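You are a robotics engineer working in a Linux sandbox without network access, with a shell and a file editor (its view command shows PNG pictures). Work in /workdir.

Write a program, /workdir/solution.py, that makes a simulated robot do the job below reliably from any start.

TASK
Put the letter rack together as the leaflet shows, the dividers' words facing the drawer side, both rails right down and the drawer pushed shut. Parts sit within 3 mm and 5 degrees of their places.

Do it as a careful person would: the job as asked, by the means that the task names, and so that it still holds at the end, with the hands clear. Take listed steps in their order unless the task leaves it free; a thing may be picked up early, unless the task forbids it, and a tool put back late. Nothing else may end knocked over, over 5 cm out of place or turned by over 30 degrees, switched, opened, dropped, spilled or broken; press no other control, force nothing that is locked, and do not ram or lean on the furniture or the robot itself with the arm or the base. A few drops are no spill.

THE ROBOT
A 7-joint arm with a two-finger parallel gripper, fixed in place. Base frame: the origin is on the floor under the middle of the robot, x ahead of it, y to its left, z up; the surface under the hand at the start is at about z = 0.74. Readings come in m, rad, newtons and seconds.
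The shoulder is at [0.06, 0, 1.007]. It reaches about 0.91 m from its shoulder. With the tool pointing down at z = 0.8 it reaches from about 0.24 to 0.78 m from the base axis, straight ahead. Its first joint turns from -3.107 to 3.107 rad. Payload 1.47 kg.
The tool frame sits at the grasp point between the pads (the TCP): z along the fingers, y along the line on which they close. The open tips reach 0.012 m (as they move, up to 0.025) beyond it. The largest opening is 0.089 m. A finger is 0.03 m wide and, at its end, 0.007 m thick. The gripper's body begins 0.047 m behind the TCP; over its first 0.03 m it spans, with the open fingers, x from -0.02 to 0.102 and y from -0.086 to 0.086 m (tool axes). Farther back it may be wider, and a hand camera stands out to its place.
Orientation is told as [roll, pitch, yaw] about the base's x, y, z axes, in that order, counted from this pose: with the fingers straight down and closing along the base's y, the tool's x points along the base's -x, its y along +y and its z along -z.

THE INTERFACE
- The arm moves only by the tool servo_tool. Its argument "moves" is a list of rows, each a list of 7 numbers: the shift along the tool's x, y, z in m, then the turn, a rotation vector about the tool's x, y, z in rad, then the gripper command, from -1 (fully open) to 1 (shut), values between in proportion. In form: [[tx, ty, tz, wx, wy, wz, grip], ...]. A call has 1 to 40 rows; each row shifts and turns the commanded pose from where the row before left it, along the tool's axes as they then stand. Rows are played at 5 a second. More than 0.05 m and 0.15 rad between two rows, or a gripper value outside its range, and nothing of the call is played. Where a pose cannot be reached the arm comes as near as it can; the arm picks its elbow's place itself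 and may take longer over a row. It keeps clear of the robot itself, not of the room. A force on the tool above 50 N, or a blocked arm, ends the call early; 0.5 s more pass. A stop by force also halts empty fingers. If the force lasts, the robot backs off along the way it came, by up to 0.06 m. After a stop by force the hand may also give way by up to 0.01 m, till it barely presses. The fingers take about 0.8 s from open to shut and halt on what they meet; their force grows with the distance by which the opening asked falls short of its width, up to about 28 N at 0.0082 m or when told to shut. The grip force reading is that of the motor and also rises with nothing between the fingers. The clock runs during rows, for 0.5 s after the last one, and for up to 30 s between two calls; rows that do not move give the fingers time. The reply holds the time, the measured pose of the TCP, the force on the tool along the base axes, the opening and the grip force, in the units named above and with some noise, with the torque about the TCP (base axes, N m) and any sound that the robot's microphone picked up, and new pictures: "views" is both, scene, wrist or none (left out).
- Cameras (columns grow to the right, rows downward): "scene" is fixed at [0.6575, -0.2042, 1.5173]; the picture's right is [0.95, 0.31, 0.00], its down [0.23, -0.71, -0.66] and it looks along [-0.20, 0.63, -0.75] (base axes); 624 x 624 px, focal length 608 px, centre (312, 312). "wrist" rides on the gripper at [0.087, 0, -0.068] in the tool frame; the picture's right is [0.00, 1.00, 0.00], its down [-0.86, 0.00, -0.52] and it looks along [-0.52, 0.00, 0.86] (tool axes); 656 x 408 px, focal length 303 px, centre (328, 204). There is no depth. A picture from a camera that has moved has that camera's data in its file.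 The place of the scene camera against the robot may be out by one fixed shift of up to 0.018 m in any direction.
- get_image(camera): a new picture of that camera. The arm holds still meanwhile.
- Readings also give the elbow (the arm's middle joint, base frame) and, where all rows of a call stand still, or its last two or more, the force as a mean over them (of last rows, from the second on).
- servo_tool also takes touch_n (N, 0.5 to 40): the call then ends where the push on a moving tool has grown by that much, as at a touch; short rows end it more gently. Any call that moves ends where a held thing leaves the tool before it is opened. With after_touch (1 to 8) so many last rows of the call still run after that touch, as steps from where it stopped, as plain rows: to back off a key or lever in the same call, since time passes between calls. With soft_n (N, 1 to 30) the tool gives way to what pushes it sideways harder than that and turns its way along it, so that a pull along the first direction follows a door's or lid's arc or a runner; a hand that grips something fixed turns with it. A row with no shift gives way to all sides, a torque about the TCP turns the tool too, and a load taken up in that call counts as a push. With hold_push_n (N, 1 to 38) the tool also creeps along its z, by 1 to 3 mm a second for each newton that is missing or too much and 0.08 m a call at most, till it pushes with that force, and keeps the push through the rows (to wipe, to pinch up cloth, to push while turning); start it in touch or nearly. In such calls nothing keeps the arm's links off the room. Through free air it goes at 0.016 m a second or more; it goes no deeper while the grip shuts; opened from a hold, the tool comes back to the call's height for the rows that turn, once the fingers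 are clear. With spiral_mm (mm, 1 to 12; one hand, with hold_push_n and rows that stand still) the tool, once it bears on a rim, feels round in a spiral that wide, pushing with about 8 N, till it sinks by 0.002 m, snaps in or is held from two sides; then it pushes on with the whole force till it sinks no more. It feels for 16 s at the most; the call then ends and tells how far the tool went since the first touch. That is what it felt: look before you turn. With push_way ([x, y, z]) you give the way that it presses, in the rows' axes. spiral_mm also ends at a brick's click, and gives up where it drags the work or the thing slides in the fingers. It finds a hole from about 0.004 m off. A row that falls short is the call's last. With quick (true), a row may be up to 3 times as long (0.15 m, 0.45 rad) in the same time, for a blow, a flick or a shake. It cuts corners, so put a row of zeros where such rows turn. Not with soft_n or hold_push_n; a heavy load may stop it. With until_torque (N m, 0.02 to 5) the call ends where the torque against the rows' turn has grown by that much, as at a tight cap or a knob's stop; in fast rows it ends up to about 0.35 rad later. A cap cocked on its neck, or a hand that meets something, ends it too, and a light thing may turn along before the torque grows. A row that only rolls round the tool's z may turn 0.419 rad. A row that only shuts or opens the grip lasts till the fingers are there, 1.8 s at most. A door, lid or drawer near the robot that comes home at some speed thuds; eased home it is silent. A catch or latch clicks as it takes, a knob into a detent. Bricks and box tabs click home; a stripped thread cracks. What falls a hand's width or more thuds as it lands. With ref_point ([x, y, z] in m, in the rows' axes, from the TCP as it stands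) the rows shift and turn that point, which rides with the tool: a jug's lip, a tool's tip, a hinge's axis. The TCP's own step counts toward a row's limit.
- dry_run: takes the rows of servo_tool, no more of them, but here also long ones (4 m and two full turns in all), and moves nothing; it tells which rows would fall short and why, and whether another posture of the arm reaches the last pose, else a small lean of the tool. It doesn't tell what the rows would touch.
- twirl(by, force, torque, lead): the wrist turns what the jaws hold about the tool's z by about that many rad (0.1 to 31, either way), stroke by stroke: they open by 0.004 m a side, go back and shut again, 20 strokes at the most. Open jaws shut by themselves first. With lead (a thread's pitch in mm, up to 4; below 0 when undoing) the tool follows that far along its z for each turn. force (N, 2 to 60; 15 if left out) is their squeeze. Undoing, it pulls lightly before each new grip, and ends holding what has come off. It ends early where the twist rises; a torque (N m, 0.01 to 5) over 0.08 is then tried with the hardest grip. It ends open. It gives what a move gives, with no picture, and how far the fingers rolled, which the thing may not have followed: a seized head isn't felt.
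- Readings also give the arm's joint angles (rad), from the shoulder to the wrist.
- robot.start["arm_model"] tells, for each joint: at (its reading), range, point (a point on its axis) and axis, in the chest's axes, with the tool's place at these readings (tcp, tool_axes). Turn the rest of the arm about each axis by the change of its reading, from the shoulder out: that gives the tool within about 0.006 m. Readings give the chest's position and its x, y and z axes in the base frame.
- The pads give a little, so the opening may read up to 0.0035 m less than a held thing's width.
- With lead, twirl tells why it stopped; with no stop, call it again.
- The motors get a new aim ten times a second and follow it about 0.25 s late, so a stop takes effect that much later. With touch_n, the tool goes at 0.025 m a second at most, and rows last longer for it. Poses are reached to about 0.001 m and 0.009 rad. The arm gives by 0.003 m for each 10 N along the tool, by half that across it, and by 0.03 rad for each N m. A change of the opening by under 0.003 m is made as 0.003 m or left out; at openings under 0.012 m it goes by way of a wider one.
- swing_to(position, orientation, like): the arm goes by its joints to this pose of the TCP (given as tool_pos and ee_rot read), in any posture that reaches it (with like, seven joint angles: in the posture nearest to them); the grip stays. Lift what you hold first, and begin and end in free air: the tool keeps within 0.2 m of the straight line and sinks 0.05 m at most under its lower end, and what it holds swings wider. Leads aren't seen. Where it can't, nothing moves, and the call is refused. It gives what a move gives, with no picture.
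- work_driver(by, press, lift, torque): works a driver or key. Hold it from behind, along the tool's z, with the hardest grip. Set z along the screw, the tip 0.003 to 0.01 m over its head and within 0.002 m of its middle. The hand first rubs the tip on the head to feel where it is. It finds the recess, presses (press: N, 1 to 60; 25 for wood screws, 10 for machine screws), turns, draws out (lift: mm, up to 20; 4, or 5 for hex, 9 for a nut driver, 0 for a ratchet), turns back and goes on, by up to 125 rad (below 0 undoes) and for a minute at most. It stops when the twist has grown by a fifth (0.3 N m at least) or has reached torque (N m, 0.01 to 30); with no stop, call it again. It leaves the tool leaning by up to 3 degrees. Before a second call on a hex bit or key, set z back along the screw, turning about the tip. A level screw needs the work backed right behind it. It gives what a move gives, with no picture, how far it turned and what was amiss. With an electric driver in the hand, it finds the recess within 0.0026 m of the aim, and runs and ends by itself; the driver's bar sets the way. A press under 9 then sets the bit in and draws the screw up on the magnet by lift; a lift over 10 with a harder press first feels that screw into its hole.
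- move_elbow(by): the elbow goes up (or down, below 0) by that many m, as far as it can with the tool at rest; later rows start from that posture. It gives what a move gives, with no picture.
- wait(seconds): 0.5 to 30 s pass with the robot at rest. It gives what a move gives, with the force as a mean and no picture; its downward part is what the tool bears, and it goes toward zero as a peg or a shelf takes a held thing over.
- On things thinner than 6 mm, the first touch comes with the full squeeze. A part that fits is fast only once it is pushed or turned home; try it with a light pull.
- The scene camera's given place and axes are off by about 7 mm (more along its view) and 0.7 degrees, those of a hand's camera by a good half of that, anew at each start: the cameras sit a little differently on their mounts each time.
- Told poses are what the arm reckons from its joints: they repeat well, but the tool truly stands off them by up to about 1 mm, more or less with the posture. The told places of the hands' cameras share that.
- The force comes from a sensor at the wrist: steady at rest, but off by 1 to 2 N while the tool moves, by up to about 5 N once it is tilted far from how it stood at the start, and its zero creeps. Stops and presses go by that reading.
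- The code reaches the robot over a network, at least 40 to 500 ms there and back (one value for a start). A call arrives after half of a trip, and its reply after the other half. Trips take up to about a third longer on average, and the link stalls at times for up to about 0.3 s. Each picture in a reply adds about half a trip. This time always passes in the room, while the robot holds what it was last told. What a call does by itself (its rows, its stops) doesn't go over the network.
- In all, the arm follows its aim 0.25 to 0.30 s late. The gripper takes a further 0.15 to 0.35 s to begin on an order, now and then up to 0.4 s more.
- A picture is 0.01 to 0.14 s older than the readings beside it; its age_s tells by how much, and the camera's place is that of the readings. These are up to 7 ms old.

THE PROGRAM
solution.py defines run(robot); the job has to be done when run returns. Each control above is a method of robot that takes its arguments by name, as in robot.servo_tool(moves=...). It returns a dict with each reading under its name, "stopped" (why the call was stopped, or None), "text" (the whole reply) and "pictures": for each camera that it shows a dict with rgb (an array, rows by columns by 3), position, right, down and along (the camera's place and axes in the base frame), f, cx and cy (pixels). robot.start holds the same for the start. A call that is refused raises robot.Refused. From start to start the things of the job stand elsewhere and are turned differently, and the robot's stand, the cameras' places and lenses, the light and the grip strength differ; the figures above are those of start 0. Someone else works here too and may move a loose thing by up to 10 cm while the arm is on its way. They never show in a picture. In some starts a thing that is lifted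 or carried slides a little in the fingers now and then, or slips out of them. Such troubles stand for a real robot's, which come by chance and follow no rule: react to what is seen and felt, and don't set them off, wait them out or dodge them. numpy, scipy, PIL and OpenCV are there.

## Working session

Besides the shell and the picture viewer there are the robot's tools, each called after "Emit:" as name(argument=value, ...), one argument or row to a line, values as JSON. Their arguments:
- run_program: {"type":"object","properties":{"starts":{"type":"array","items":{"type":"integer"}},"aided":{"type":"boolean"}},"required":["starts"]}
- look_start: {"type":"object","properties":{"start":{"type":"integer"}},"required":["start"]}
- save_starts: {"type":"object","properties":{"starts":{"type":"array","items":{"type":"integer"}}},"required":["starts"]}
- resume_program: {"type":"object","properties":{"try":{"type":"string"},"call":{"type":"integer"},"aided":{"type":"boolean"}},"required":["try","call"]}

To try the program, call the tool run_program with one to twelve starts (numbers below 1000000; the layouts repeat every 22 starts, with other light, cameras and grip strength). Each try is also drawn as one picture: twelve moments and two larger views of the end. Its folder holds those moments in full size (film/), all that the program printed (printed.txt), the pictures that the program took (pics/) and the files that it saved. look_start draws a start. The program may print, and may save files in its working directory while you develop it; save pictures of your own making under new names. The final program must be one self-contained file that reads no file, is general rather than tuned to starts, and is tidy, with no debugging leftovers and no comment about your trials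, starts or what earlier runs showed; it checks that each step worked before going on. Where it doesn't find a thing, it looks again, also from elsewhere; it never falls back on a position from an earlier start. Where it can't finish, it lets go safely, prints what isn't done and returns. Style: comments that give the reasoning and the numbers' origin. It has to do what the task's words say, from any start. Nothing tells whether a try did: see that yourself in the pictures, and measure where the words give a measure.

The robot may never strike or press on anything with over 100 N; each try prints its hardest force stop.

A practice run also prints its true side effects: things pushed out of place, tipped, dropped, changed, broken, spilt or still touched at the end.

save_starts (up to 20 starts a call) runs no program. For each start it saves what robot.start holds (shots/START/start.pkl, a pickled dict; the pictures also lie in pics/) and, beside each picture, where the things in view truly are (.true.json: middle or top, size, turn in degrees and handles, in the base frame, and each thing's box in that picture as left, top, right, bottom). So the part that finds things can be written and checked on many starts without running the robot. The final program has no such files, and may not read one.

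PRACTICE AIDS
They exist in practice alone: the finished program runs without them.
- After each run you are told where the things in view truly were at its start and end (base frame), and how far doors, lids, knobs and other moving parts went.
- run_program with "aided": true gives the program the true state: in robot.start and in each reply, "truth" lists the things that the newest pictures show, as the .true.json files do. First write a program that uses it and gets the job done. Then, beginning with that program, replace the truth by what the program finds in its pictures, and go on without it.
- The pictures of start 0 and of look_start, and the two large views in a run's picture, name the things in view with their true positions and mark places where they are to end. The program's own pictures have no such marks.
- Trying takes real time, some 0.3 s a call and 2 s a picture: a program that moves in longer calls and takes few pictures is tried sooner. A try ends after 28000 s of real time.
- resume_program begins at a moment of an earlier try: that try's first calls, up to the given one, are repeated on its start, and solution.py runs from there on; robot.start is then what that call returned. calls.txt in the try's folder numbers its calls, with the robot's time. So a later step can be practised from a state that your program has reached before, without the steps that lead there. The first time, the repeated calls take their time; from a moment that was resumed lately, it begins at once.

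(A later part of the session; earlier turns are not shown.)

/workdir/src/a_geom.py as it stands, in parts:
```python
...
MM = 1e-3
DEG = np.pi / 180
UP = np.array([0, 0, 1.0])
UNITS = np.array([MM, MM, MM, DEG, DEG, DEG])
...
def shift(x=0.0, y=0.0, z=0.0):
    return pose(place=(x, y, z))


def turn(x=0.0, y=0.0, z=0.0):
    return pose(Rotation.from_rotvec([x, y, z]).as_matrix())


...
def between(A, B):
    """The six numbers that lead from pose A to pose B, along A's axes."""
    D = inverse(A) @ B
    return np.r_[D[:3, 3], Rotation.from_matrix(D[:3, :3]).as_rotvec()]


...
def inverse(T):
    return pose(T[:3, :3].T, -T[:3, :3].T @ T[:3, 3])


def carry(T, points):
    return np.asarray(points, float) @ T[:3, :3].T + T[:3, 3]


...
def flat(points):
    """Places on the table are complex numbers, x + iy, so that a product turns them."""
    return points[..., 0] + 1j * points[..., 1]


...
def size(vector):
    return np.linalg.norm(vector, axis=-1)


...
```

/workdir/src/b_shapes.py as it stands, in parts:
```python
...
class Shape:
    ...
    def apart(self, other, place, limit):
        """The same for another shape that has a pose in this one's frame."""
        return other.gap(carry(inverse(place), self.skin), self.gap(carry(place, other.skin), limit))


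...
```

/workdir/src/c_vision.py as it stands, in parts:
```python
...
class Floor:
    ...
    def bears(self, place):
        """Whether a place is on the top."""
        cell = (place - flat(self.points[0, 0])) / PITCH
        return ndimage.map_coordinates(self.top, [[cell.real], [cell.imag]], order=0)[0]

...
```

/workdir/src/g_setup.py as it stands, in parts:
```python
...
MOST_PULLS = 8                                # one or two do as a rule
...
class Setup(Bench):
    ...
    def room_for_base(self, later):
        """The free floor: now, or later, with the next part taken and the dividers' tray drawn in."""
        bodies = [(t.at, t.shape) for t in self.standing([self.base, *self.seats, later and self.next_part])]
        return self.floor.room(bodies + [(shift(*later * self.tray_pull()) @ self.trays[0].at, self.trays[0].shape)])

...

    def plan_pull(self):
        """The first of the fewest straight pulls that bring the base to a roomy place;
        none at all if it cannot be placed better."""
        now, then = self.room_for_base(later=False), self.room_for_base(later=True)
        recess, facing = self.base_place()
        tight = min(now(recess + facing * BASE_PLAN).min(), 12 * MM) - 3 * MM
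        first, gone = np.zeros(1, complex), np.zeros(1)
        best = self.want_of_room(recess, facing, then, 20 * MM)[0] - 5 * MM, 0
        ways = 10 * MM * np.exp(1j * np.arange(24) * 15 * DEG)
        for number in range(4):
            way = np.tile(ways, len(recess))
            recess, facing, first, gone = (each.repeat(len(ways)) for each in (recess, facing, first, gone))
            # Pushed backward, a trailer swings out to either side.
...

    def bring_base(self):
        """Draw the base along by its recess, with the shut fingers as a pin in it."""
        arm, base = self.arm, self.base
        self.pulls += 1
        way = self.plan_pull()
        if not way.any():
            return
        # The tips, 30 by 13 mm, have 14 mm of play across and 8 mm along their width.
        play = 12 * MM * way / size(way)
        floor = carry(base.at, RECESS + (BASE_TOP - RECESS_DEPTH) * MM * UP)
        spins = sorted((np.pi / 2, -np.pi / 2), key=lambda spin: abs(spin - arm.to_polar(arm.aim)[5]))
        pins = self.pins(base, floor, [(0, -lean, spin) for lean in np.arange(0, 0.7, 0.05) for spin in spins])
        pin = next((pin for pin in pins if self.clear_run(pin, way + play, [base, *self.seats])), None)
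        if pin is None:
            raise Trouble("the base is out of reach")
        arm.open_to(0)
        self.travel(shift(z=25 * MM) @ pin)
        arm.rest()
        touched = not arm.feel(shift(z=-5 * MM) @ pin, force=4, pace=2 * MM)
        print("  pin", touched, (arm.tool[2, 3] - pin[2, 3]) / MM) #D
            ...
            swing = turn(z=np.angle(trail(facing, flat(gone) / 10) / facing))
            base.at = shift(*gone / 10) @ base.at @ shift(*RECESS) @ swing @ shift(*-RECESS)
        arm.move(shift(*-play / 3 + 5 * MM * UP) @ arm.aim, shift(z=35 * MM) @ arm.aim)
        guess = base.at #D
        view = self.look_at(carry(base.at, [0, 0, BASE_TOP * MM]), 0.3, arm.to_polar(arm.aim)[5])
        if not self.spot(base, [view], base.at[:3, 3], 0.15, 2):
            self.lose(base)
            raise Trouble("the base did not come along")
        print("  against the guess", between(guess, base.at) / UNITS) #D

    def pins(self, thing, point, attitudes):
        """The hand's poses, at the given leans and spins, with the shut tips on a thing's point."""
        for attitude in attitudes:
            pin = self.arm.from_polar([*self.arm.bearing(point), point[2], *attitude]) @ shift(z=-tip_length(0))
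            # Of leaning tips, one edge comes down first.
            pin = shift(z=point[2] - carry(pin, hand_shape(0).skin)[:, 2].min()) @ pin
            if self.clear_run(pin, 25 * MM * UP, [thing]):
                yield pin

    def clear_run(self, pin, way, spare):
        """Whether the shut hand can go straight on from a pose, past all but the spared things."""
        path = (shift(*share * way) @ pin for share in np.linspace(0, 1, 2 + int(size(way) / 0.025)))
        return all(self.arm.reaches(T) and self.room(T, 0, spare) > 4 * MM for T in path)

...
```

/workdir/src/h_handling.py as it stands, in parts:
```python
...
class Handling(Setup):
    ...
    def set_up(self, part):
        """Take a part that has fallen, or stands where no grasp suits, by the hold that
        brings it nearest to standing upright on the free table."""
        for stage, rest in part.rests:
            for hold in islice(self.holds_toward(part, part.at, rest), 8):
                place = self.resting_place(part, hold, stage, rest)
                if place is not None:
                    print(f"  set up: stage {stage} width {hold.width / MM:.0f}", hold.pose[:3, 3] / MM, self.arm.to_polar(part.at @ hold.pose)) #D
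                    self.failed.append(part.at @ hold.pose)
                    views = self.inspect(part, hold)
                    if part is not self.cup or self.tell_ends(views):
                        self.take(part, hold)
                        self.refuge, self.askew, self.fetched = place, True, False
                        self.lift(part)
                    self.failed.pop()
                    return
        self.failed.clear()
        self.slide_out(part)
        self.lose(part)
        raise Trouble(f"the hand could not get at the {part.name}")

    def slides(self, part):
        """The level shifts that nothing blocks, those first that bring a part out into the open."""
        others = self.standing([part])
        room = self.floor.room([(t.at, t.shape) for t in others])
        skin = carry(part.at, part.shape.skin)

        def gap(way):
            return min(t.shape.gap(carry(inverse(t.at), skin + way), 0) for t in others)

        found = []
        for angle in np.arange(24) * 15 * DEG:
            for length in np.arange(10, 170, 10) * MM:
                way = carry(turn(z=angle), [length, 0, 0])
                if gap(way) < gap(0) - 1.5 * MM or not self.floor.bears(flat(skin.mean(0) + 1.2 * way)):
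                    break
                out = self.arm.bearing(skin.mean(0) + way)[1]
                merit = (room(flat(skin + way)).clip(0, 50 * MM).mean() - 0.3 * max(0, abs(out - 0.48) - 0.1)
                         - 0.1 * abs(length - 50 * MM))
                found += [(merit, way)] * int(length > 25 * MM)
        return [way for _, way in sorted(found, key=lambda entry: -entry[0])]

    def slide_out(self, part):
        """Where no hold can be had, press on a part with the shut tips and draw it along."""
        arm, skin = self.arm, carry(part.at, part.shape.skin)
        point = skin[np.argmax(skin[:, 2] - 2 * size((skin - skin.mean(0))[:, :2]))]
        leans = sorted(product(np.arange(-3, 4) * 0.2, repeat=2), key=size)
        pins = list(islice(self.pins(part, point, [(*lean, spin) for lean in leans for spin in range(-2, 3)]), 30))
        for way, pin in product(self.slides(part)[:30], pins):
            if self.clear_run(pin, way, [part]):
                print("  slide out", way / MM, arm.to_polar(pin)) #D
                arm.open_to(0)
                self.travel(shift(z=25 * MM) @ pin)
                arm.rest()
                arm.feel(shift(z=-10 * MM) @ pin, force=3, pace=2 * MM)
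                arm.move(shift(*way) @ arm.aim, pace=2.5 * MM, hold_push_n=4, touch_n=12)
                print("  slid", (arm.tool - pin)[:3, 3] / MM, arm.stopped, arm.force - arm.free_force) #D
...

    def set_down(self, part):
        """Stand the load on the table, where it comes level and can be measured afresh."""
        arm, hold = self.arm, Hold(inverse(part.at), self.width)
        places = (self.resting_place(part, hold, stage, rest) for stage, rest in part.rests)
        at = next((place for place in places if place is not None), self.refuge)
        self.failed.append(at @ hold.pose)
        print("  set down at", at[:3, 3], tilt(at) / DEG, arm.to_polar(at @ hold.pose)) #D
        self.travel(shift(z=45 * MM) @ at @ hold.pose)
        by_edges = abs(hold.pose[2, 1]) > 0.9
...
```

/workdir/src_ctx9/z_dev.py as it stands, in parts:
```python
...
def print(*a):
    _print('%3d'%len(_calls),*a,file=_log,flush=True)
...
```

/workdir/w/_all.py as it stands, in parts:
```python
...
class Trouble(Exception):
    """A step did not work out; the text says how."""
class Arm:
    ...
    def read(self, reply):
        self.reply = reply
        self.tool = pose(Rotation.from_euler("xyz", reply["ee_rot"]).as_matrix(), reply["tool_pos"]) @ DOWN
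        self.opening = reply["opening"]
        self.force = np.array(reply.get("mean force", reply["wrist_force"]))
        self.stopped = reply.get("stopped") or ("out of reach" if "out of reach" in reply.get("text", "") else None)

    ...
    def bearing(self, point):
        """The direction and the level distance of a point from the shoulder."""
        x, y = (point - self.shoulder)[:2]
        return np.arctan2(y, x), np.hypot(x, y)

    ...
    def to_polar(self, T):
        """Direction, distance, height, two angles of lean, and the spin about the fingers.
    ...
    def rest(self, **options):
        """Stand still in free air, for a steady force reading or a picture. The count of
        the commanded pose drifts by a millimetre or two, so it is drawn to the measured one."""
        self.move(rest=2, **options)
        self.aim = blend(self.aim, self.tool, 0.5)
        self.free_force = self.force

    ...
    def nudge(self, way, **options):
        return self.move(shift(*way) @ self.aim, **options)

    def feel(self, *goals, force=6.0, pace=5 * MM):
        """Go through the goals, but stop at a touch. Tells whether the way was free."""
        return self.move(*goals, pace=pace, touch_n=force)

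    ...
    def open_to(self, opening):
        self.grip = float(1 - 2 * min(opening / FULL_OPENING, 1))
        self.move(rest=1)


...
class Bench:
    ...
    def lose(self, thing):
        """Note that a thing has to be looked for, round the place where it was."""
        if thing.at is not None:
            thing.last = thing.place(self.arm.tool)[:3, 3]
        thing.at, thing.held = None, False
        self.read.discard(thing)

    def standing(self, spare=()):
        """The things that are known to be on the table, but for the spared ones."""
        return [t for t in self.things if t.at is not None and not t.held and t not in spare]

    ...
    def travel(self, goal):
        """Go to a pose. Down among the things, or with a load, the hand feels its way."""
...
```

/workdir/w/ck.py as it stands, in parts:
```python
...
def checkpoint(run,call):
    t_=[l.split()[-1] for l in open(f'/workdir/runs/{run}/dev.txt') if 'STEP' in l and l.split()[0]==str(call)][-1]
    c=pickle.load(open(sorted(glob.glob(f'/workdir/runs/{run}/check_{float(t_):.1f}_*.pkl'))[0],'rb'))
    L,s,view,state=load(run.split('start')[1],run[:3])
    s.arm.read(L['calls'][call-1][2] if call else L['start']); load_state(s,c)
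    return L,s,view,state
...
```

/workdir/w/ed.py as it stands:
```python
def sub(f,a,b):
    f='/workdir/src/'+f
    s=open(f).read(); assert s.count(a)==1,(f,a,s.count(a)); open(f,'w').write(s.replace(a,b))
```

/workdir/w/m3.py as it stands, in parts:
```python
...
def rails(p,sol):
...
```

```bash
cd /workdir && grep -v "measure \(blue\|green\|yellow\|red\|first\|base\|drawer\|pen\)" runs/029_start107/dev.txt | cut -c1-170 | head -90
```

```text
  0 resumed /workdir/runs/028_start107/check_531.8_6762.pkl 531.8 [-0.074  0.209  0.301  0.     0.    -0.057]
  0 STEP find second rail t 531.8
 10   confirm second rail: [0.61 0.58 0.44 0.25] 0.74 0.82
 10   found second rail [  -3.294    6.964 -143.783] 24.28954924442184 122.28243919006142
 10 STEP review t 552.8
 21     measure second rail 0.85 (1: 0.85) [-0.297 -0.945 -0.844 -0.025 -0.711  0.998]
 21     measure fittings tray 0.70 (1: 0.70) [-0.316 -0.316  0.342 -0.044 -0.025  0.181]
 21 STEP fetch second rail t 585.1
 21   slide out [-113.137 -113.137    0.   ] [ 0.425  0.634  0.788  0.2    0.002 -1.992]
 29   slid [-115.797 -106.777  -20.683] None [2.26 1.92 5.12]
 29   LOSE second rail  [532.092 152.102  25.539]
 29 Mishap: the hand could not get at the second rail
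 31 STEP find second rail t 629.5
 42   confirm second rail: [0.55 0.53 0.41 0.37] 0.68 0.81
 42   found second rail [94.488 86.006 -3.962] 21.576658187524522 114.42040788182045
 42 STEP review t 655.2
 53     measure second rail 0.68 (1: 0.68) [ 1.098 -0.063 -1.206 -3.76  -2.088 -0.922]
 53     measure fittings tray 0.69 (1: 0.69) [ 0.547  0.972  0.163 -0.01  -0.014  0.287]
 53 STEP fetch second rail t 686.7
 53   slide out [-30.    -51.962   0.   ] [ 0.42   0.619  0.787  0.     0.2   -1.   ]
 60   slid [-31.308 -54.437  -5.871] None [ 0.23  0.22 -0.36]
 60   LOSE second rail  [595.166 182.091  21.97 ]
 60 Mishap: the hand could not get at the second rail
 62 STEP find second rail t 721.3
 73   confirm second rail: [0.49 0.48 0.44 0.35] 0.67 0.73
 73   found second rail [ 24.148  61.059 -12.579] 9.390644332644804 94.11837655730982
 73 STEP review t 747.0
 84     measure second rail 0.81 (1: 0.81) [ 0.177  0.332  0.925 -3.379  0.542  1.467]
 84     measure fittings tray 0.65 (2: 0.41) [ 2.543  3.027  0.26  -0.01   0.016  0.406]
 84 STEP fetch second rail t 777.6
 84   slide out [ -41.411 -154.548    0.   ] [ 0.415  0.586  0.792  0.409 -0.594 -1.985]
 91   slid [ -0.875  -7.737 -16.877] stopped in row 12: the force on the tool changed by as much as was asked; the commanded pose now lies on the row's line, as far along
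 91   LOSE second rail  [617.61  235.896   9.664]
 91 Mishap: the hand could not get at the second rail
 93 STEP find second rail t 810.5
104   confirm second rail: [0.5  0.49 0.47 0.47] 0.68 0.73
104   found second rail [ 0.99   4.79  -7.579] 2.084708974787408 84.02859673712543
104 STEP review t 837.1
115     measure second rail 0.81 (1: 0.81) [-0.252 -1.071  0.291 -1.759  0.893  1.763]
115     measure fittings tray 0.64 (1: 0.64) [-3.13   2.08  -0.094  0.011 -0.014  1.413]
115 STEP fetch second rail t 867.6
115   LOSE second rail  [618.302 240.606   3.18 ]
115 Mishap: the hand could not get at the second rail
117 STEP find second rail t 872.9
127   confirm second rail: [0.5  0.49 0.48 0.47] 0.69 0.73
127   found second rail [ 0.238  0.098 -0.454] 2.7264881710999944 83.70678495218658
127 STEP review t 898.4
138     measure second rail 0.78 (1: 0.78) [ 0.117 -1.251  0.296 -2.     0.051  1.448]
138     measure fittings tray 0.63 (1: 0.63) [-0.24  -0.136  0.113 -0.003 -0.008 -0.039]
138 STEP fetch second rail t 929.4
138   LOSE second rail  [618.501 240.901   4.002]
138 Mishap: the hand could not get at the second rail
140 STEP find second rail t 934.6
150   confirm second rail: [0.52 0.51 0.51 0.5 ] 0.70 0.74
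150   found second rail [ 0.869 -0.61  -2.351] 1.6505399168144086 85.06845476075694
150 STEP review t 958.8
161     measure second rail 0.79 (1: 0.79) [0.232 0.916 0.991 1.219 0.202 0.465]
161     measure fittings tray 0.62 (1: 0.62) [-0.039  0.172  0.041 -0.    -0.013  0.037]
161 STEP fetch second rail t 989.4
161   LOSE second rail  [618.542 240.722   2.653]
161 Mishap: the hand could not get at the second rail
163 STEP find second rail t 994.6
173   confirm second rail: [0.52 0.51 0.49 0.46] 0.71 0.73
173   found second rail [-0.112  0.233 -0.693] 1.959705566209613 83.73660143342634
173 STEP review t 1018.6
184     measure second rail 0.74 (1: 0.74) [-0.017  0.788  0.036  1.661 -0.337  1.199]
184     measure fittings tray 0.62 (1: 0.62) [ 0.184  0.002 -0.043 -0.001 -0.024  0.017]
184 STEP fetch second rail t 1048.7
184   LOSE second rail  [618.483 240.938   2.746]
184 Mishap: the hand could not get at the second rail
186 STEP find second rail t 1054.0
196   confirm second rail: [0.49 0.48 0.48 0.47] 0.69 0.71
196   found second rail [ 0.675 -0.54  -1.27 ] 1.4759342151269284 84.62497109886937
196 STEP review t 1077.2
207     measure second rail 0.79 (1: 0.79) [-0.464 -2.083  1.187 -1.885 -0.388  0.987]
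207     measure fittings tray 0.62 (1: 0.62) [ 0.017  0.232 -0.026  0.014 -0.014  0.014]
207 STEP fetch second rail t 1107.7
207   LOSE second rail  [618.132 240.719   3.668]
207 Mishap: the hand could not get at the second rail
210 Not done: not seen in place: second rail, drawer, pen cup
210 real 515 cpu 93 sim 1114 unfinished
```

```bash
cd /workdir/w && python - <<'E'
from ed import sub
sub('g_setup.py','''    def plan_pull(self):
        """The first of the fewest straight pulls that bring the base to a roomy place;
        none at all if it cannot be placed better."""
        now, then = self.room_for_base(later=False), self.room_for_base(later=True)
''','''    def plan_pull(self, shunned=None):
        """The first of the fewest straight pulls that bring the base to a roomy place, and
        0.15 m from a shunned point; none at all if it cannot be placed better."""
        now, free = self.room_for_base(later=False), self.room_for_base(later=True)

        def then(places):
            return free(places) if shunned is None else np.minimum(free(places), abs(places - flat(shunned)) - 0.15)

''')
sub('g_setup.py','''    def bring_base(self):
        """Draw the base along by its recess, with the shut fingers as a pin in it."""
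        arm, base = self.arm, self.base
        self.pulls += 1
        way = self.plan_pull()
        if not way.any():
            return
''','''    def bring_base(self, shunned=None):
        """Draw the base along by its recess, with the shut fingers as a pin in it.
        Tells whether there was a better place for it."""
        arm, base = self.arm, self.base
        self.pulls += 1
        way = self.plan_pull(shunned)
        if not way.any():
            return False
''')
sub('g_setup.py','''        print("  against the guess", between(guess, base.at) / UNITS) #D
''','''        print("  against the guess", between(guess, base.at) / UNITS) #D
        return True
''')
s=open('../src/h_handling.py').read()
a=s.index('        self.failed.clear()\n        self.slide_out'); b=s.index('    def set_down(self')
s=s[:a]+'''        self.failed.clear()
        # The rack's tall dividers keep the hand from what lies at their foot.
        middle = carry(part.at, part.shape.skin).mean(0)
        hemmed = self.base.shape.apart(part.shape, inverse(self.base.at) @ part.at, 60 * MM) < 60 * MM
        if hemmed and self.pulls < MOST_PULLS and self.bring_base(shunned=middle):
            self.unsure = True
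            return
        self.push_out(part)
        self.lose(part)
        raise Trouble(f"the hand could not get at the {part.name}")

    def shoves(self, part):
        """The level shifts that nothing blocks, those first that bring a part out into the open."""
        others = self.standing([part])
        room = self.floor.room([(t.at, t.shape) for t in others])
        skin = carry(part.at, part.shape.skin)

        def gap(way):
            return min(t.shape.gap(carry(inverse(t.at), skin + way), 0) for t in others)

        found = []
        for angle in np.arange(36) * 10 * DEG:
            for length in np.arange(10, 170, 10) * MM:
                way = carry(turn(z=angle), [length, 0, 0])
                if gap(way) < gap(0) - 1.5 * MM or not self.floor.bears(flat(skin.mean(0) + 1.2 * way)):
                    break
                out = self.arm.bearing(skin.mean(0) + way)[1]
                merit = (room(flat(skin + way)).clip(0, 50 * MM).mean() - 0.3 * max(0, abs(out - 0.48) - 0.1)
                         - 0.1 * abs(length - 50 * MM))
                found += [(merit, way)] * int(length > 25 * MM)
        return [way for _, way in sorted(found, key=lambda entry: -entry[0])]

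    def push_out(self, part):
        """Where no hold can be had, push a part along with the shut fingers."""
        arm, skin = self.arm, carry(part.at, part.shape.skin)
        leans = sorted(product(np.arange(-3, 4) * 0.2, repeat=2), key=size)
        for way in self.shoves(part)[:60:2]:
            # The tips come down 20 mm behind the part, in line with its middle.
            ahead = flat(skin - skin.mean(0)) / flat(way / size(way))
            rear = skin[np.argmin(ahead.real + 3 * abs(ahead.imag).clip(8 * MM) + skin[:, 2])]
            run = 20 * MM * way / size(way)
            for pin in self.pins(None, rear - run + 4.5 * MM * UP, [(*lean, spin) for lean in leans for spin in range(-2, 3)]):
                if self.clear_run(pin, way + run, [part]):
                    print("  push out", way / MM, (rear[2] - self.table) / MM, arm.to_polar(pin)) #D
                    arm.open_to(0)
                    self.travel(shift(z=25 * MM) @ pin)
                    arm.rest()
                    if not arm.feel(shift(z=-6 * MM) @ pin, force=3, pace=2 * MM):
                        arm.nudge(1.5 * MM * UP)
                    arm.feel(shift(*way + run / 2) @ arm.aim, force=5)
                    print("  pushed", (arm.tool - pin)[:3, 3] / MM, arm.stopped, arm.force - arm.free_force) #D
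                    part.at = shift(*(arm.tool - pin)[:2, 3]) @ part.at
                    return

'''+s[b:]
open('../src/h_handling.py','w').write(s)
E
cat > t28.py <<'E'
from ck import *
ims=[]
for c in (21,115):
    L,J,view,state=checkpoint('029_start107',c)
    t=J.rails[1]; skin = carry(t.at, t.shape.skin)
    t0=time.time(); print(J.plan_pull(skin.mean(0)),time.time()-t0)
    class Stop(Exception): pass
    def stop(*a): raise Stop
    J.arm.open_to=stop
    try: J.push_out(t); print('no push')
    except Stop: pass
    print(time.time()-t0)
E
python t28.py
```

```text
  pull 1: (-10+17j) cost 137 gone 20
  pull 2: (-104+60j) cost 56 gone 240
  pull 3: (-85+85j) cost 50 gone 340
[-0.085  0.085  0.   ] 0.32755208015441895
  push out [-25.981 -15.      0.   ] 17.78677919058169 [ 0.452  0.719  0.79   0.201 -0.199 -1.993]
3.2494821548461914
  pull 1: (-14+14j) cost 152 gone 20
  pull 2: (-57+57j) cost 89 gone 240
  pull 3: (-70+121j) cost 81 gone 340
  pull 4: (-70+121j) cost 78 gone 440
[-0.07   0.121  0.   ] 0.2578103542327881
  push out [19.284 22.981  0.   ] 3.433043463336727 [ 0.34   0.51   0.787  0.41  -0.593 -1.983]
7.351458549499512
```

```bash
cd /workdir/w && python - <<'E'
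from ed import sub
sub('g_setup.py','''    def pins(self, thing, point, attitudes):
        """The hand's poses, at the given leans and spins, with the shut tips on a thing's point."""''','''    def pins(self, point, attitudes, spare=()):
        """The poses, of the given leans and spins, in which the shut tips can come down on a point."""''')
sub('g_setup.py','self.clear_run(pin, 25 * MM * UP, [thing])','self.clear_run(pin, 25 * MM * UP, spare)')
sub('g_setup.py','self.pins(base, floor, [(0, -lean, spin) for lean in np.arange(0, 0.7, 0.05) for spin in spins])','self.pins(floor, [(0, -lean, spin) for lean in np.arange(0, 0.7, 0.05) for spin in spins], [base])')
sub('h_handling.py','''        leans = sorted(product(np.arange(-3, 4) * 0.2, repeat=2), key=size)
''','''        leans = sorted(product(np.arange(-3, 4) * 0.2, repeat=2), key=size)
        attitudes = [(*lean, spin) for lean in leans for spin in range(-2, 3)]
''')
sub('h_handling.py','self.pins(None, rear - run + 4.5 * MM * UP, [(*lean, spin) for lean in leans for spin in range(-2, 3)])','self.pins(rear - run + 4.5 * MM * UP, attitudes)')
E
cd .. && python build.py
```

```text
(no output)
```

Emit:
resume_program(
  try="028_start107",
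  call=168,
)

```text
start 107: the program ran to its end; ended at 1473 s after 309 calls; force stops 0; side effects: none; picture: runs/030_start107/film.png
truly, at the start (base frame, m): letter rack base middle [0.591, 0.392, 0.761], turned -138.0 degrees; red divider middle [0.325, 0.556, 0.784], turned -41.0 degrees; yellow divider middle [0.289, 0.515, 0.794], turned -41.0 degrees; green divider middle [0.397, 0.639, 0.804], turned -41.0 degrees; blue divider middle [0.361, 0.598, 0.814], turned -41.0 degrees; notched rail middle [0.682, 0.267, 0.766], turned 46.0 degrees; notched rail middle [0.718, 0.233, 0.766], turned 46.0 degrees; pen cup middle [0.831, 0.242, 0.783], turned -44.0 degrees; stamp drawer middle [0.745, 0.153, 0.759], turned -44.0 degrees; divider tray middle [0.351, 0.586, 0.749], turned -41.0 degrees
truly, at the end (base frame, m): letter rack base middle [0.374, 0.327, 0.761], turned -175.0 degrees; red divider middle [0.405, 0.375, 0.807], turned -175.0 degrees; yellow divider middle [0.408, 0.345, 0.817], turned -175.0 degrees; green divider middle [0.41, 0.315, 0.827], turned -175.0 degrees; blue divider middle [0.413, 0.285, 0.837], turned -175.0 degrees; notched rail middle [0.628, 0.276, 0.751], turned 46.0 degrees; notched rail middle [0.479, 0.336, 0.802], turned -85.0 degrees; pen cup middle [0.831, 0.242, 0.783], turned -44.0 degrees; stamp drawer middle [0.745, 0.152, 0.759], turned -44.0 degrees
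```

```bash
cd /workdir && grep -v "measure\|confirm\|left \|sight" runs/030_start107/dev.txt | cut -c1-150 | head -70
```

```text
  0 resumed /workdir/runs/028_start107/check_531.8_6762.pkl 531.8 [-0.074  0.209  0.301  0.     0.    -0.057]
  0 STEP find second rail t 531.8
 10   found second rail [  -3.384    6.934 -143.535] 24.536934417567878 122.23472466391048
 10 STEP review t 552.6
 21 STEP fetch second rail t 584.4
 21   pull 1: (-10+17j) cost 137 gone 20
 21   pull 2: (-104+60j) cost 56 gone 240
 21   pull 3: (-85+85j) cost 50 gone 340
 27   pin True -0.7922769317864065
 29     pulled None [ 8.5 -3.2  2.1] [-90.5  91.5   0.2]
 34   against the guess [ 2.362 -1.59  -0.365 -0.09   0.157 -0.488]
 34 STEP review t 631.3
 45 STEP bring_base t 655.8
 45   pull 1: (71-71j) cost 2 gone 100
 51   pin True -0.05369201154903358
 53     pulled None [-5.8  4.7  3.2] [ 78.1 -74.7   1. ]
 58   against the guess [ 4.648  1.44   0.371 -0.11  -0.101  1.013]
 58 STEP fetch second rail t 697.9
 58   pull 1: (-155-41j) cost 64 gone 160
 58   pull 2: (-155+41j) cost 54 gone 240
 58   pull 3: (-71+71j) cost 53 gone 300
 64   pin True -0.6329643724524159
 66     pulled None [ 7.6 -4.9  4.1] [-73.9  76.9   0. ]
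 71   against the guess [ 2.347 -1.82   0.082 -0.016  0.185 -0.249]
 71 STEP review t 737.1
 82 STEP bring_base t 762.1
 82   pull 1: (71-71j) cost 2 gone 100
 88   pin True -0.26543880480800475
 90     pulled None [-4.7  5.4  3.1] [ 78.2 -75.6   0.9]
 95   against the guess [ 5.975  2.025 -0.306  0.015  0.1    1.05 ]
 95 STEP fetch second rail t 804.5
 95   pull 1: (-155-41j) cost 64 gone 160
 95   pull 2: (-135+36j) cost 54 gone 220
 95   pull 3: (-121+70j) cost 49 gone 360
101   pin True -0.10536372381886316
103     pulled None [ 9.5 -2.8  2.1] [-126.    74.4    0.2]
108   against the guess [ 1.698 -7.603  0.291  0.07  -0.078  2.182]
108 STEP review t 847.6
119 STEP bring_base t 872.9
119   pull 1: (26-97j) cost 2 gone 100
125   pin True -0.5058332841387791
127     pulled None [ 0.8 10.3  2.4] [  33.  -102.5   -0.1]
132   against the guess [ 0.994 -0.925 -0.409  0.02  -0.121  2.031]
132 STEP fetch second rail t 915.1
132   pull 1: (-100+0j) cost 47 gone 100
132   pull 2: (-99+99j) cost 47 gone 240
138   pin True -0.3853050370969946
140     pulled None [ 8.  -5.1  4.6] [-104.   103.9    0.2]
145   against the guess [ 4.193 -4.359  0.891 -0.121 -0.039  1.297]
145 STEP review t 958.5
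156 STEP fetch second rail t 984.0
156   push out [-70.   0.   0.] 23.257417248482625 [0.416 0.685 0.792 0.    0.    0.   ]
163   pushed [-79.518  -0.662  -5.921] None [-0.03  0.26  0.06]
163   LOSE second rail  [567.768 258.892  25.98 ]
163 Mishap: the hand could not get at the second rail
165 STEP find second rail t 1011.0
176   found second rail [-134.845   58.515   83.699] 109.679122070241 86.94961667189376
176 STEP review t 1037.8
187 STEP fetch second rail t 1071.7
187   set up: stage 0 width 6 [58.335 -0.    38.509] [ 0.666  0.515  0.925  0.354  0.51  -0.542]
191   LOSE second rail  [434.407 308.378 124.43 ]
191 Mishap: the second rail is not where it was
193 STEP find second rail t 1092.3
232 Mishap: the second rail is not to be seen
234 STEP find second rail t 1235.7
244   found second rail [-41.729  61.84  -93.284] 31.146200565673077 9.492422635346024
244 STEP review t 1259.0
255 STEP fetch second rail t 1290.8
255   room 0.1 [ 0.898  0.477  0.818 -0.319 -0.167 -0.779]
264   LOSE second rail  [400.764 365.661  33.607]
```

```bash
cd /workdir && wc -l src/*.py && cat src/i_job.py
```

```text
   110 src/a_geom.py
   248 src/b_shapes.py
   410 src/c_vision.py
   148 src/d_arm.py
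   101 src/e_kit.py
   401 src/f_bench.py
   171 src/g_setup.py
   347 src/h_handling.py
   315 src/i_job.py
    63 src/z_dev.py
  2314 total


# ----------------------------------------------------------------------------
# The leaflet's steps 2 to 8.
# ----------------------------------------------------------------------------

MOST_STEPS = 150                              # the job takes about 25 if nothing goes wrong
MOST_MISHAPS = 8                              # with any one part


class Job(Handling):
    def __init__(self, robot):
        super().__init__(robot)
        self.tray_shift = np.zeros(3)         # how far the hand has slid the dividers' tray
        self.finished = False

    def fetch(self, part):
        """Take a part for putting it in; if no grasp suits as it stands, set it up first."""
        unread = part in self.dividers and part not in self.read
        if unread:
            self.face_robot(part)
        if part is self.cup:
            self.square_cup()
        hold = self.choose(part, part.at) if tilt(part.at) < 15 * DEG else None
        if hold is None:
            return self.set_up(part)
        print(f"  room {self.most / MM:.1f}", self.arm.to_polar(part.at @ hold.pose)) #D
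        views = self.inspect(part, hold)
        if unread and not self.read_words(part, views[0]) or part is self.cup and not self.tell_ends(views):
            return
        self.take(part, hold)
        self.fetched = True
        self.lift(part)

    # -- dividers -------------------------------------------------------------

    def read_words(self, divider, view):
        """Find the face with the words, which run just under the top. If that is not the
        -y face, turn the divider's pose round and tell that it was wrong."""
        side = np.sign(carry(inverse(divider.at), self.eyes.camera(view)[:3, 3])[1])
        top = divider.shape.skin[:, 2].max() / MM
        band = np.stack(np.meshgrid(np.arange(-28, 29), 3 * side, top - np.arange(8, 22)), -1)[0]
        points = carry(divider.at, band * MM)
        seen = self.eyes.in_sight(view, points.reshape(-1, 3), self.things)
        if seen.mean() < 0.5:
            raise Trouble(f"the face of the {divider.name} is hidden")
        # Letters change within 3 mm along the line; a shadow or a gleam hardly does.
        grey = np.log(sample(view.rgb, self.eyes.project(view, points)[0])[..., 1])
        ripple = np.abs(grey - ndimage.median_filter(grey, (9, 1))).ravel()[seen]
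        print(f"  words {np.percentile(ripple, 90):.3f} seen {seen.mean():.2f} side {side}") #D
        as_thought = (np.percentile(ripple, 90) > 0.06) == (side < 0)
        if not as_thought:
            divider.at = divider.at @ turn(z=np.pi)
        self.read.add(divider)
        return as_thought

    def shift_tray(self, way):
        """Slide the dividers' tray by the nearest divider in it."""
        arm = self.arm
        handle = min(self.waiting, key=lambda divider: arm.bearing(divider.at[:3, 3])[1])
        holds = [hold._replace(pose=shift(z=-6 * MM) @ hold.pose) for hold in handle.grasps]
        hold = max(holds, key=lambda each: (self.room_to_take(handle, handle.at, each),
                                            -abs(arm.to_polar(handle.at @ each.pose)[5])))
        self.inspect(handle, hold)
        self.take(handle, hold)
        start = arm.aim
        arm.nudge(way, pace=4 * MM)
        print("  tray shifted", way / MM, arm.stopped, arm.force, arm.reply["wrist_torque"], arm.opening) #D
        self.let_go(handle)
        gone = (arm.aim - start)[:3, 3] * [1, 1, 0]
        self.tray_shift += gone
        for thing in (self.trays[0], *self.waiting):
            if thing is not handle:
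                thing.at = shift(*gone) @ thing.at
        self.withdraw()
        spin = arm.to_polar(arm.aim)[5]
        views = [self.look_at(carry(self.trays[0].at, 0.05 * UP), 0.32, each, 0.3) for each in (spin, 0)]
        for divider in self.waiting:
            if self.measure(divider, views, UPRIGHT, 0.72) < 0.58:
                self.lose(divider)

    def put_divider(self, divider):
        arm, slot = self.arm, divider.seats[0]

        def corner_at(depth, short=5, slant=5 * DEG):
            """One corner of the tab goes in first, short of the slot's end."""
            return slot @ shift((40 - short) * MM, 0, (TAB - depth) * MM) @ turn(y=slant) @ shift(-40 * MM)

        self.line_up(divider, corner_at(-3), (40, 0, 0), [1])
        self.ease_in(divider, -UP, 5.5 * MM, [(0, y, 0) for y in (2, -2, 3.5, -3.5, 5, -5)])
        # The other corner meets the base when this one is 7 mm in, whether the divider has slid or not.
        arm.feel(shift(z=-10 * MM) @ arm.aim, force=3, pace=1 * MM)
        print("  down", self.off(divider, corner_at(7)), bool(arm.stopped), arm.force - arm.free_force) #D
        arm.nudge(2.5 * MM * UP)
        # With the low corner against the slot's end, the other one is sure to clear its own.
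        lengthwise = self.base.at[:3, 0]
        if arm.feel(shift(*12 * MM * lengthwise) @ arm.aim, force=3, pace=1 * MM):
            raise Trouble(f"the {divider.name} is not in its slot")
        print("  at the end", self.off(divider, corner_at(4.5, 0)), bool(arm.stopped), arm.force - arm.free_force) #D
        felt = shift(*1.5 * MM * lengthwise) @ arm.aim @ inverse(self.hand_for(divider, corner_at(4.5, 0)))
        path = [corner_at(4.5, 0), corner_at(5, 0, 0), slot @ shift(z=-3 * MM)]
        arm.feel(*[felt @ self.hand_for(divider, place) for place in path], force=13, pace=1.5 * MM)
        print("  in", self.off(divider, slot), felt[2, 3] / MM, bool(arm.stopped), arm.force - arm.free_force) #D
        # Caught on the slot's rim, it would stand 7 mm high.
        if self.off(divider, slot)[2] - felt[2, 3] / MM > 3.5 or not self.grips():
            raise Trouble(f"the {divider.name} does not go down")
        self.let_go(divider)
        self.withdraw()
        self.check(divider, [self.look()])

    # -- rails ----------------------------------------------------------------

    def put_rail(self, rail):
        arm, seat = self.arm, self.seat_for(rail)
        self.line_up(rail, shift(z=33 * MM) @ seat, (0, 0, 0), [0, 1])
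        # At 28 mm over its seat it enters the dividers' notches, at 14 mm they enter its
        # own. Those are chamfered, so a firmer push centres it.
        self.ease_in(rail, -UP, 10 * MM, [(x, 0, 0) for x in (2, -2, 3.5, -3.5, 5, -5)])
        self.ease_in(rail, -UP, 14 * MM, [(0, y, 0) for y in (2, -2, 4, -4, 6, -6)], force=7)
        print("  in", self.off(rail, rail.short @ seat), arm.stopped, arm.force - arm.free_force) #D
        self.let_go(rail)
        arm.nudge(25 * MM * UP, pace=8 * MM)
        # It mostly drops by itself; the shut fingers press it right down.
        arm.open_to(0)
        above = arm.aim
        arm.feel(shift(z=-24 * MM) @ above, force=12, pace=1.5 * MM)
        tips = carry(inverse(self.base.at) @ arm.tool, hand_shape(0).skin)[:, 2].min() / MM #D
        print("  pressed", tips - BASE_TOP - RAIL_TOP, bool(arm.stopped), arm.force - arm.free_force) #D
        arm.move(above, shift(z=50 * MM) @ above, pace=12 * MM)
        self.check(rail, [self.look()])

    # -- drawer ---------------------------------------------------------------

    def drawer_in_mouth(self):
        x, y, z = self.off(self.drawer, DRAWER_SEAT)[:3]
        return abs(x) < 3 and -65 < y < 3 and abs(z) < 5

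    def put_drawer(self, drawer):
        """Slide the drawer half way in; from there it has to be pushed."""
        arm = self.arm
        # Its back end starts 4 mm off the opening, in the middle of its 1 mm of play in height.
        self.line_up(drawer, DRAWER_SEAT @ shift(0, -84 * MM, 0.5 * MM), (0, DRAWER_BACK, 0), [0, 2])
        inward, lined = self.base.at[:3, 1], arm.aim
        try:
            self.ease_in(drawer, inward, 10 * MM,
                         [(0, 0, 1.5), (0, 0, -1.5), (2, 0, -1.5), (2, 0, 1.5), (-2, 0, 1.5), (-2, 0, -1.5)])
            print("  entered", self.off(drawer, DRAWER_SEAT), arm.force - arm.free_force) #D
            arm.nudge(30 * MM * inward, pace=2 * MM, soft_n=2, touch_n=8)
            arm.aim = arm.tool
            print("  in", self.off(drawer, DRAWER_SEAT), bool(arm.stopped), arm.force - arm.free_force) #D
            if self.off(drawer, DRAWER_SEAT)[1] < -58 or not self.grips():
                raise Trouble("the drawer does not go in")
        except Trouble:
            # Lifted from here, it would pry up the base.
            arm.move(shift(*-4 * MM * inward) @ lined, pace=2 * MM)
            raise
        self.let_go(drawer)
        arm.nudge(45 * MM * UP, pace=10 * MM)

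    def shut_drawer(self, drawer):
        """Push on the front plate with a fingertip on each side of the knob."""
        arm = self.arm
        inward, shut = self.base.at[:3, 1], self.base.at @ DRAWER_SEAT
        pushes = [grasp(0, DRAWER_FACE - 5 - 15, 13, 28, spin).pose for spin in (90, -90)]
        push = max(pushes, key=lambda T: (self.clearance([shut @ T], 28 * MM, drawer),
                                          -abs(arm.to_polar(shut @ T)[5] - arm.to_polar(arm.aim)[5])))
        arm.open_to(28 * MM)
        behind = shut @ shift(y=(self.off(drawer, DRAWER_SEAT)[1] - 8) * MM) @ push
        self.travel(shift(z=45 * MM) @ behind)
        if not arm.feel(behind):
            self.lose(drawer)
            raise Trouble("the fingers met something in front of the drawer")
        # The jolt of getting it going may end a push early. The base slides at about 10 N.
        home = shift(*4 * MM * inward) @ shut @ push
        for force in (4, 5, 7):
            if (home - arm.tool)[:3, 3] @ inward > 5.5 * MM:
                arm.feel(home, force=force, pace=2 * MM)
        print("  shut", between(shut, arm.tool @ inverse(push)) / UNITS, bool(arm.stopped), arm.force - arm.free_force) #D
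        back = shift(*-8 * MM * inward) @ arm.aim
        arm.move(back, shift(z=70 * MM) @ back, pace=10 * MM)
        self.check(drawer, [self.look_at_front()])

    def look_at_front(self):
        front = carry(self.base.at, np.array([MOUTH_X / 2, -BASE_Y, BASE_TOP]) * MM)
        return self.look_from(front, 0.28, -self.base.at[:3, 1])

    def find_drawer(self, drawer):
        """Most of the drawer may be hidden in the base, so that is tried first."""
        if size(drawer.last - (self.base.at @ DRAWER_SEAT)[:3, 3]) < 0.08:
            views = [self.look_at_front()]
            self.measure_base(views)
            drawer.at = self.base.at @ DRAWER_SEAT
            outs = [shift(y=-out * MM) for out in range(0, 66, 5)]
            if self.measure(drawer, views, SEATED / [4, 1, 4, 2, 4, 4], 0.75, outs) > 0.55:
                return
            drawer.at = None
        self.find(drawer)

    # -- pen cup --------------------------------------------------------------

    def square_cup(self):
        """The cup is round, so its x is chosen: outward if it stands, upward if it lies."""
        at = self.cup.at
        toward = UP if size(at[:2, 2]) > TOPPLED else (at[:3, 3] - self.arm.shoulder) * [1, 1, 0]
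        self.cup.at = at @ turn(z=np.angle(flat(toward @ at[:3, :3])))

    def put_cup(self, cup):
        arm, seat = self.arm, self.seat_for(cup)
        self.line_up(cup, shift(z=(RECESS_DEPTH + 4) * MM) @ seat, (0, 0, 0), [0, 1])
        self.ease_in(cup, -UP, 5.5 * MM, [(4, 0, 0), (0, 4, 0), (-4, 0, 0), (0, -4, 0)])
        arm.feel(shift(z=-10 * MM) @ arm.aim, force=4, pace=1 * MM)
        print("  in", self.off(cup, seat), bool(arm.stopped), arm.force - arm.free_force) #D
        if not self.grips():
            raise Trouble("the pen cup has left the fingers")
        self.let_go(cup)
        self.withdraw(70 * MM)
        self.check(cup, [self.look()])

    # -- the whole job --------------------------------------------------------

    def check_all(self):
        """A last look from two sides, which also leaves the hand high above the rack."""
        self.arm.open_to(FULL_OPENING)
        views = [self.look_at_front(), self.look_from(carry(self.base.at, 0.07 * UP), 0.32, self.base.at[:3, 0])]
        for part in self.parts:
            self.check(part, views)
        self.finished = True

    def next_step(self):
        """The next thing to do, with its arguments. The parts go in in the leaflet's order."""
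        lost = [thing for thing in self.things if thing.at is None and thing not in self.seats]
        part = self.next_part
        if self.floor is None:
            return self.find_all,
        if lost:
            if lost[0] is self.trays[0]:
                return self.place_tray,
            return self.find_drawer if lost[0] is self.drawer else self.find, lost[0]
        if self.unsure:
            return self.review,
        if part is None:
            return self.check_all,
        if part.held:
            put = (self.put_divider if part in self.dividers else self.put_rail if part in self.rails
                   else self.put_drawer if part is self.drawer else self.put_cup)
            return self.set_down if self.askew else put, part
        if self.in_place(part):
            return self.seats.update, {part: part.seats[0]}
        if part is self.drawer and self.drawer_in_mouth():
            return self.shut_drawer, part
        if part in self.dividers and any(rail in self.seats for rail in self.rails):
            raise Trouble(f"the rails hold the {part.name} down")
        if self.pulls < MOST_PULLS and self.drawer not in self.seats and self.cramped():
            return self.bring_base,
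        if part in self.waiting:
            if self.arm.bearing(part.at[:3, 3])[1] > UPRIGHT_REACH + 2 * MM:
                way = self.tray_pull()
                # The first 6 mm only take up the play of the divider in its groove.
                return self.shift_tray, way * (1 + 6 * MM / size(way))
            # The tray has to end within 5 cm of where it stood.
            if size(self.tray_shift) > 35 * MM and self.dividers[1] in self.seats:
                return self.shift_tray, -self.tray_shift
        return self.fetch, part

    def back_off(self):
        """After a mishap: note what has left the hand, and draw back."""
        arm = self.arm
        arm.move(rest=3)
        self.askew = True
        if self.load and self.grips():
            arm.move(self.within_reach(shift(z=40 * MM) @ arm.aim), pace=5 * MM)
            return
        if self.load:
            self.lose(self.load)
        self.unsure = True
        if arm.opening > 2 * MM:
            arm.open_to(arm.opening + RELEASE)
        if self.lowest(arm.aim) < RACK_TOP:
            self.withdraw(40 * MM)

    def work(self):
        mishaps = Counter()
        for _ in range(MOST_STEPS):
            try:
                action, *arguments = self.next_step()
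                self.announce(action, arguments) #D
                action(*arguments)
            except (Trouble, self.arm.robot.Refused) as trouble:
                print("Mishap:", trouble)
                # A search that fails has already looked everywhere.
                mishaps[len(self.seats)] += 3 if "to be seen" in str(trouble) else 1
                self.back_off()
            if self.finished or mishaps[len(self.seats)] >= MOST_MISHAPS:
                return

    def give_up(self):
        """Put down what is held, take the hand clear, and tell what is missing."""
        part, self.fetched = self.load, False
        if part:
            try:
                self.set_down(part)
            except Trouble:
                self.arm.feel(shift(z=-self.lowest(self.arm.aim)) @ self.arm.aim, force=3)
                self.let_go(part)
                self.withdraw()
        self.rise()
        missing = [part.name for part in self.parts if part not in self.seats]
        print("Not done:", "not seen in place: " + ", ".join(missing) if missing else "the last check")


def run(robot):
    job = Job(robot)
    job.work()
    if not job.finished:
        job.give_up()
```

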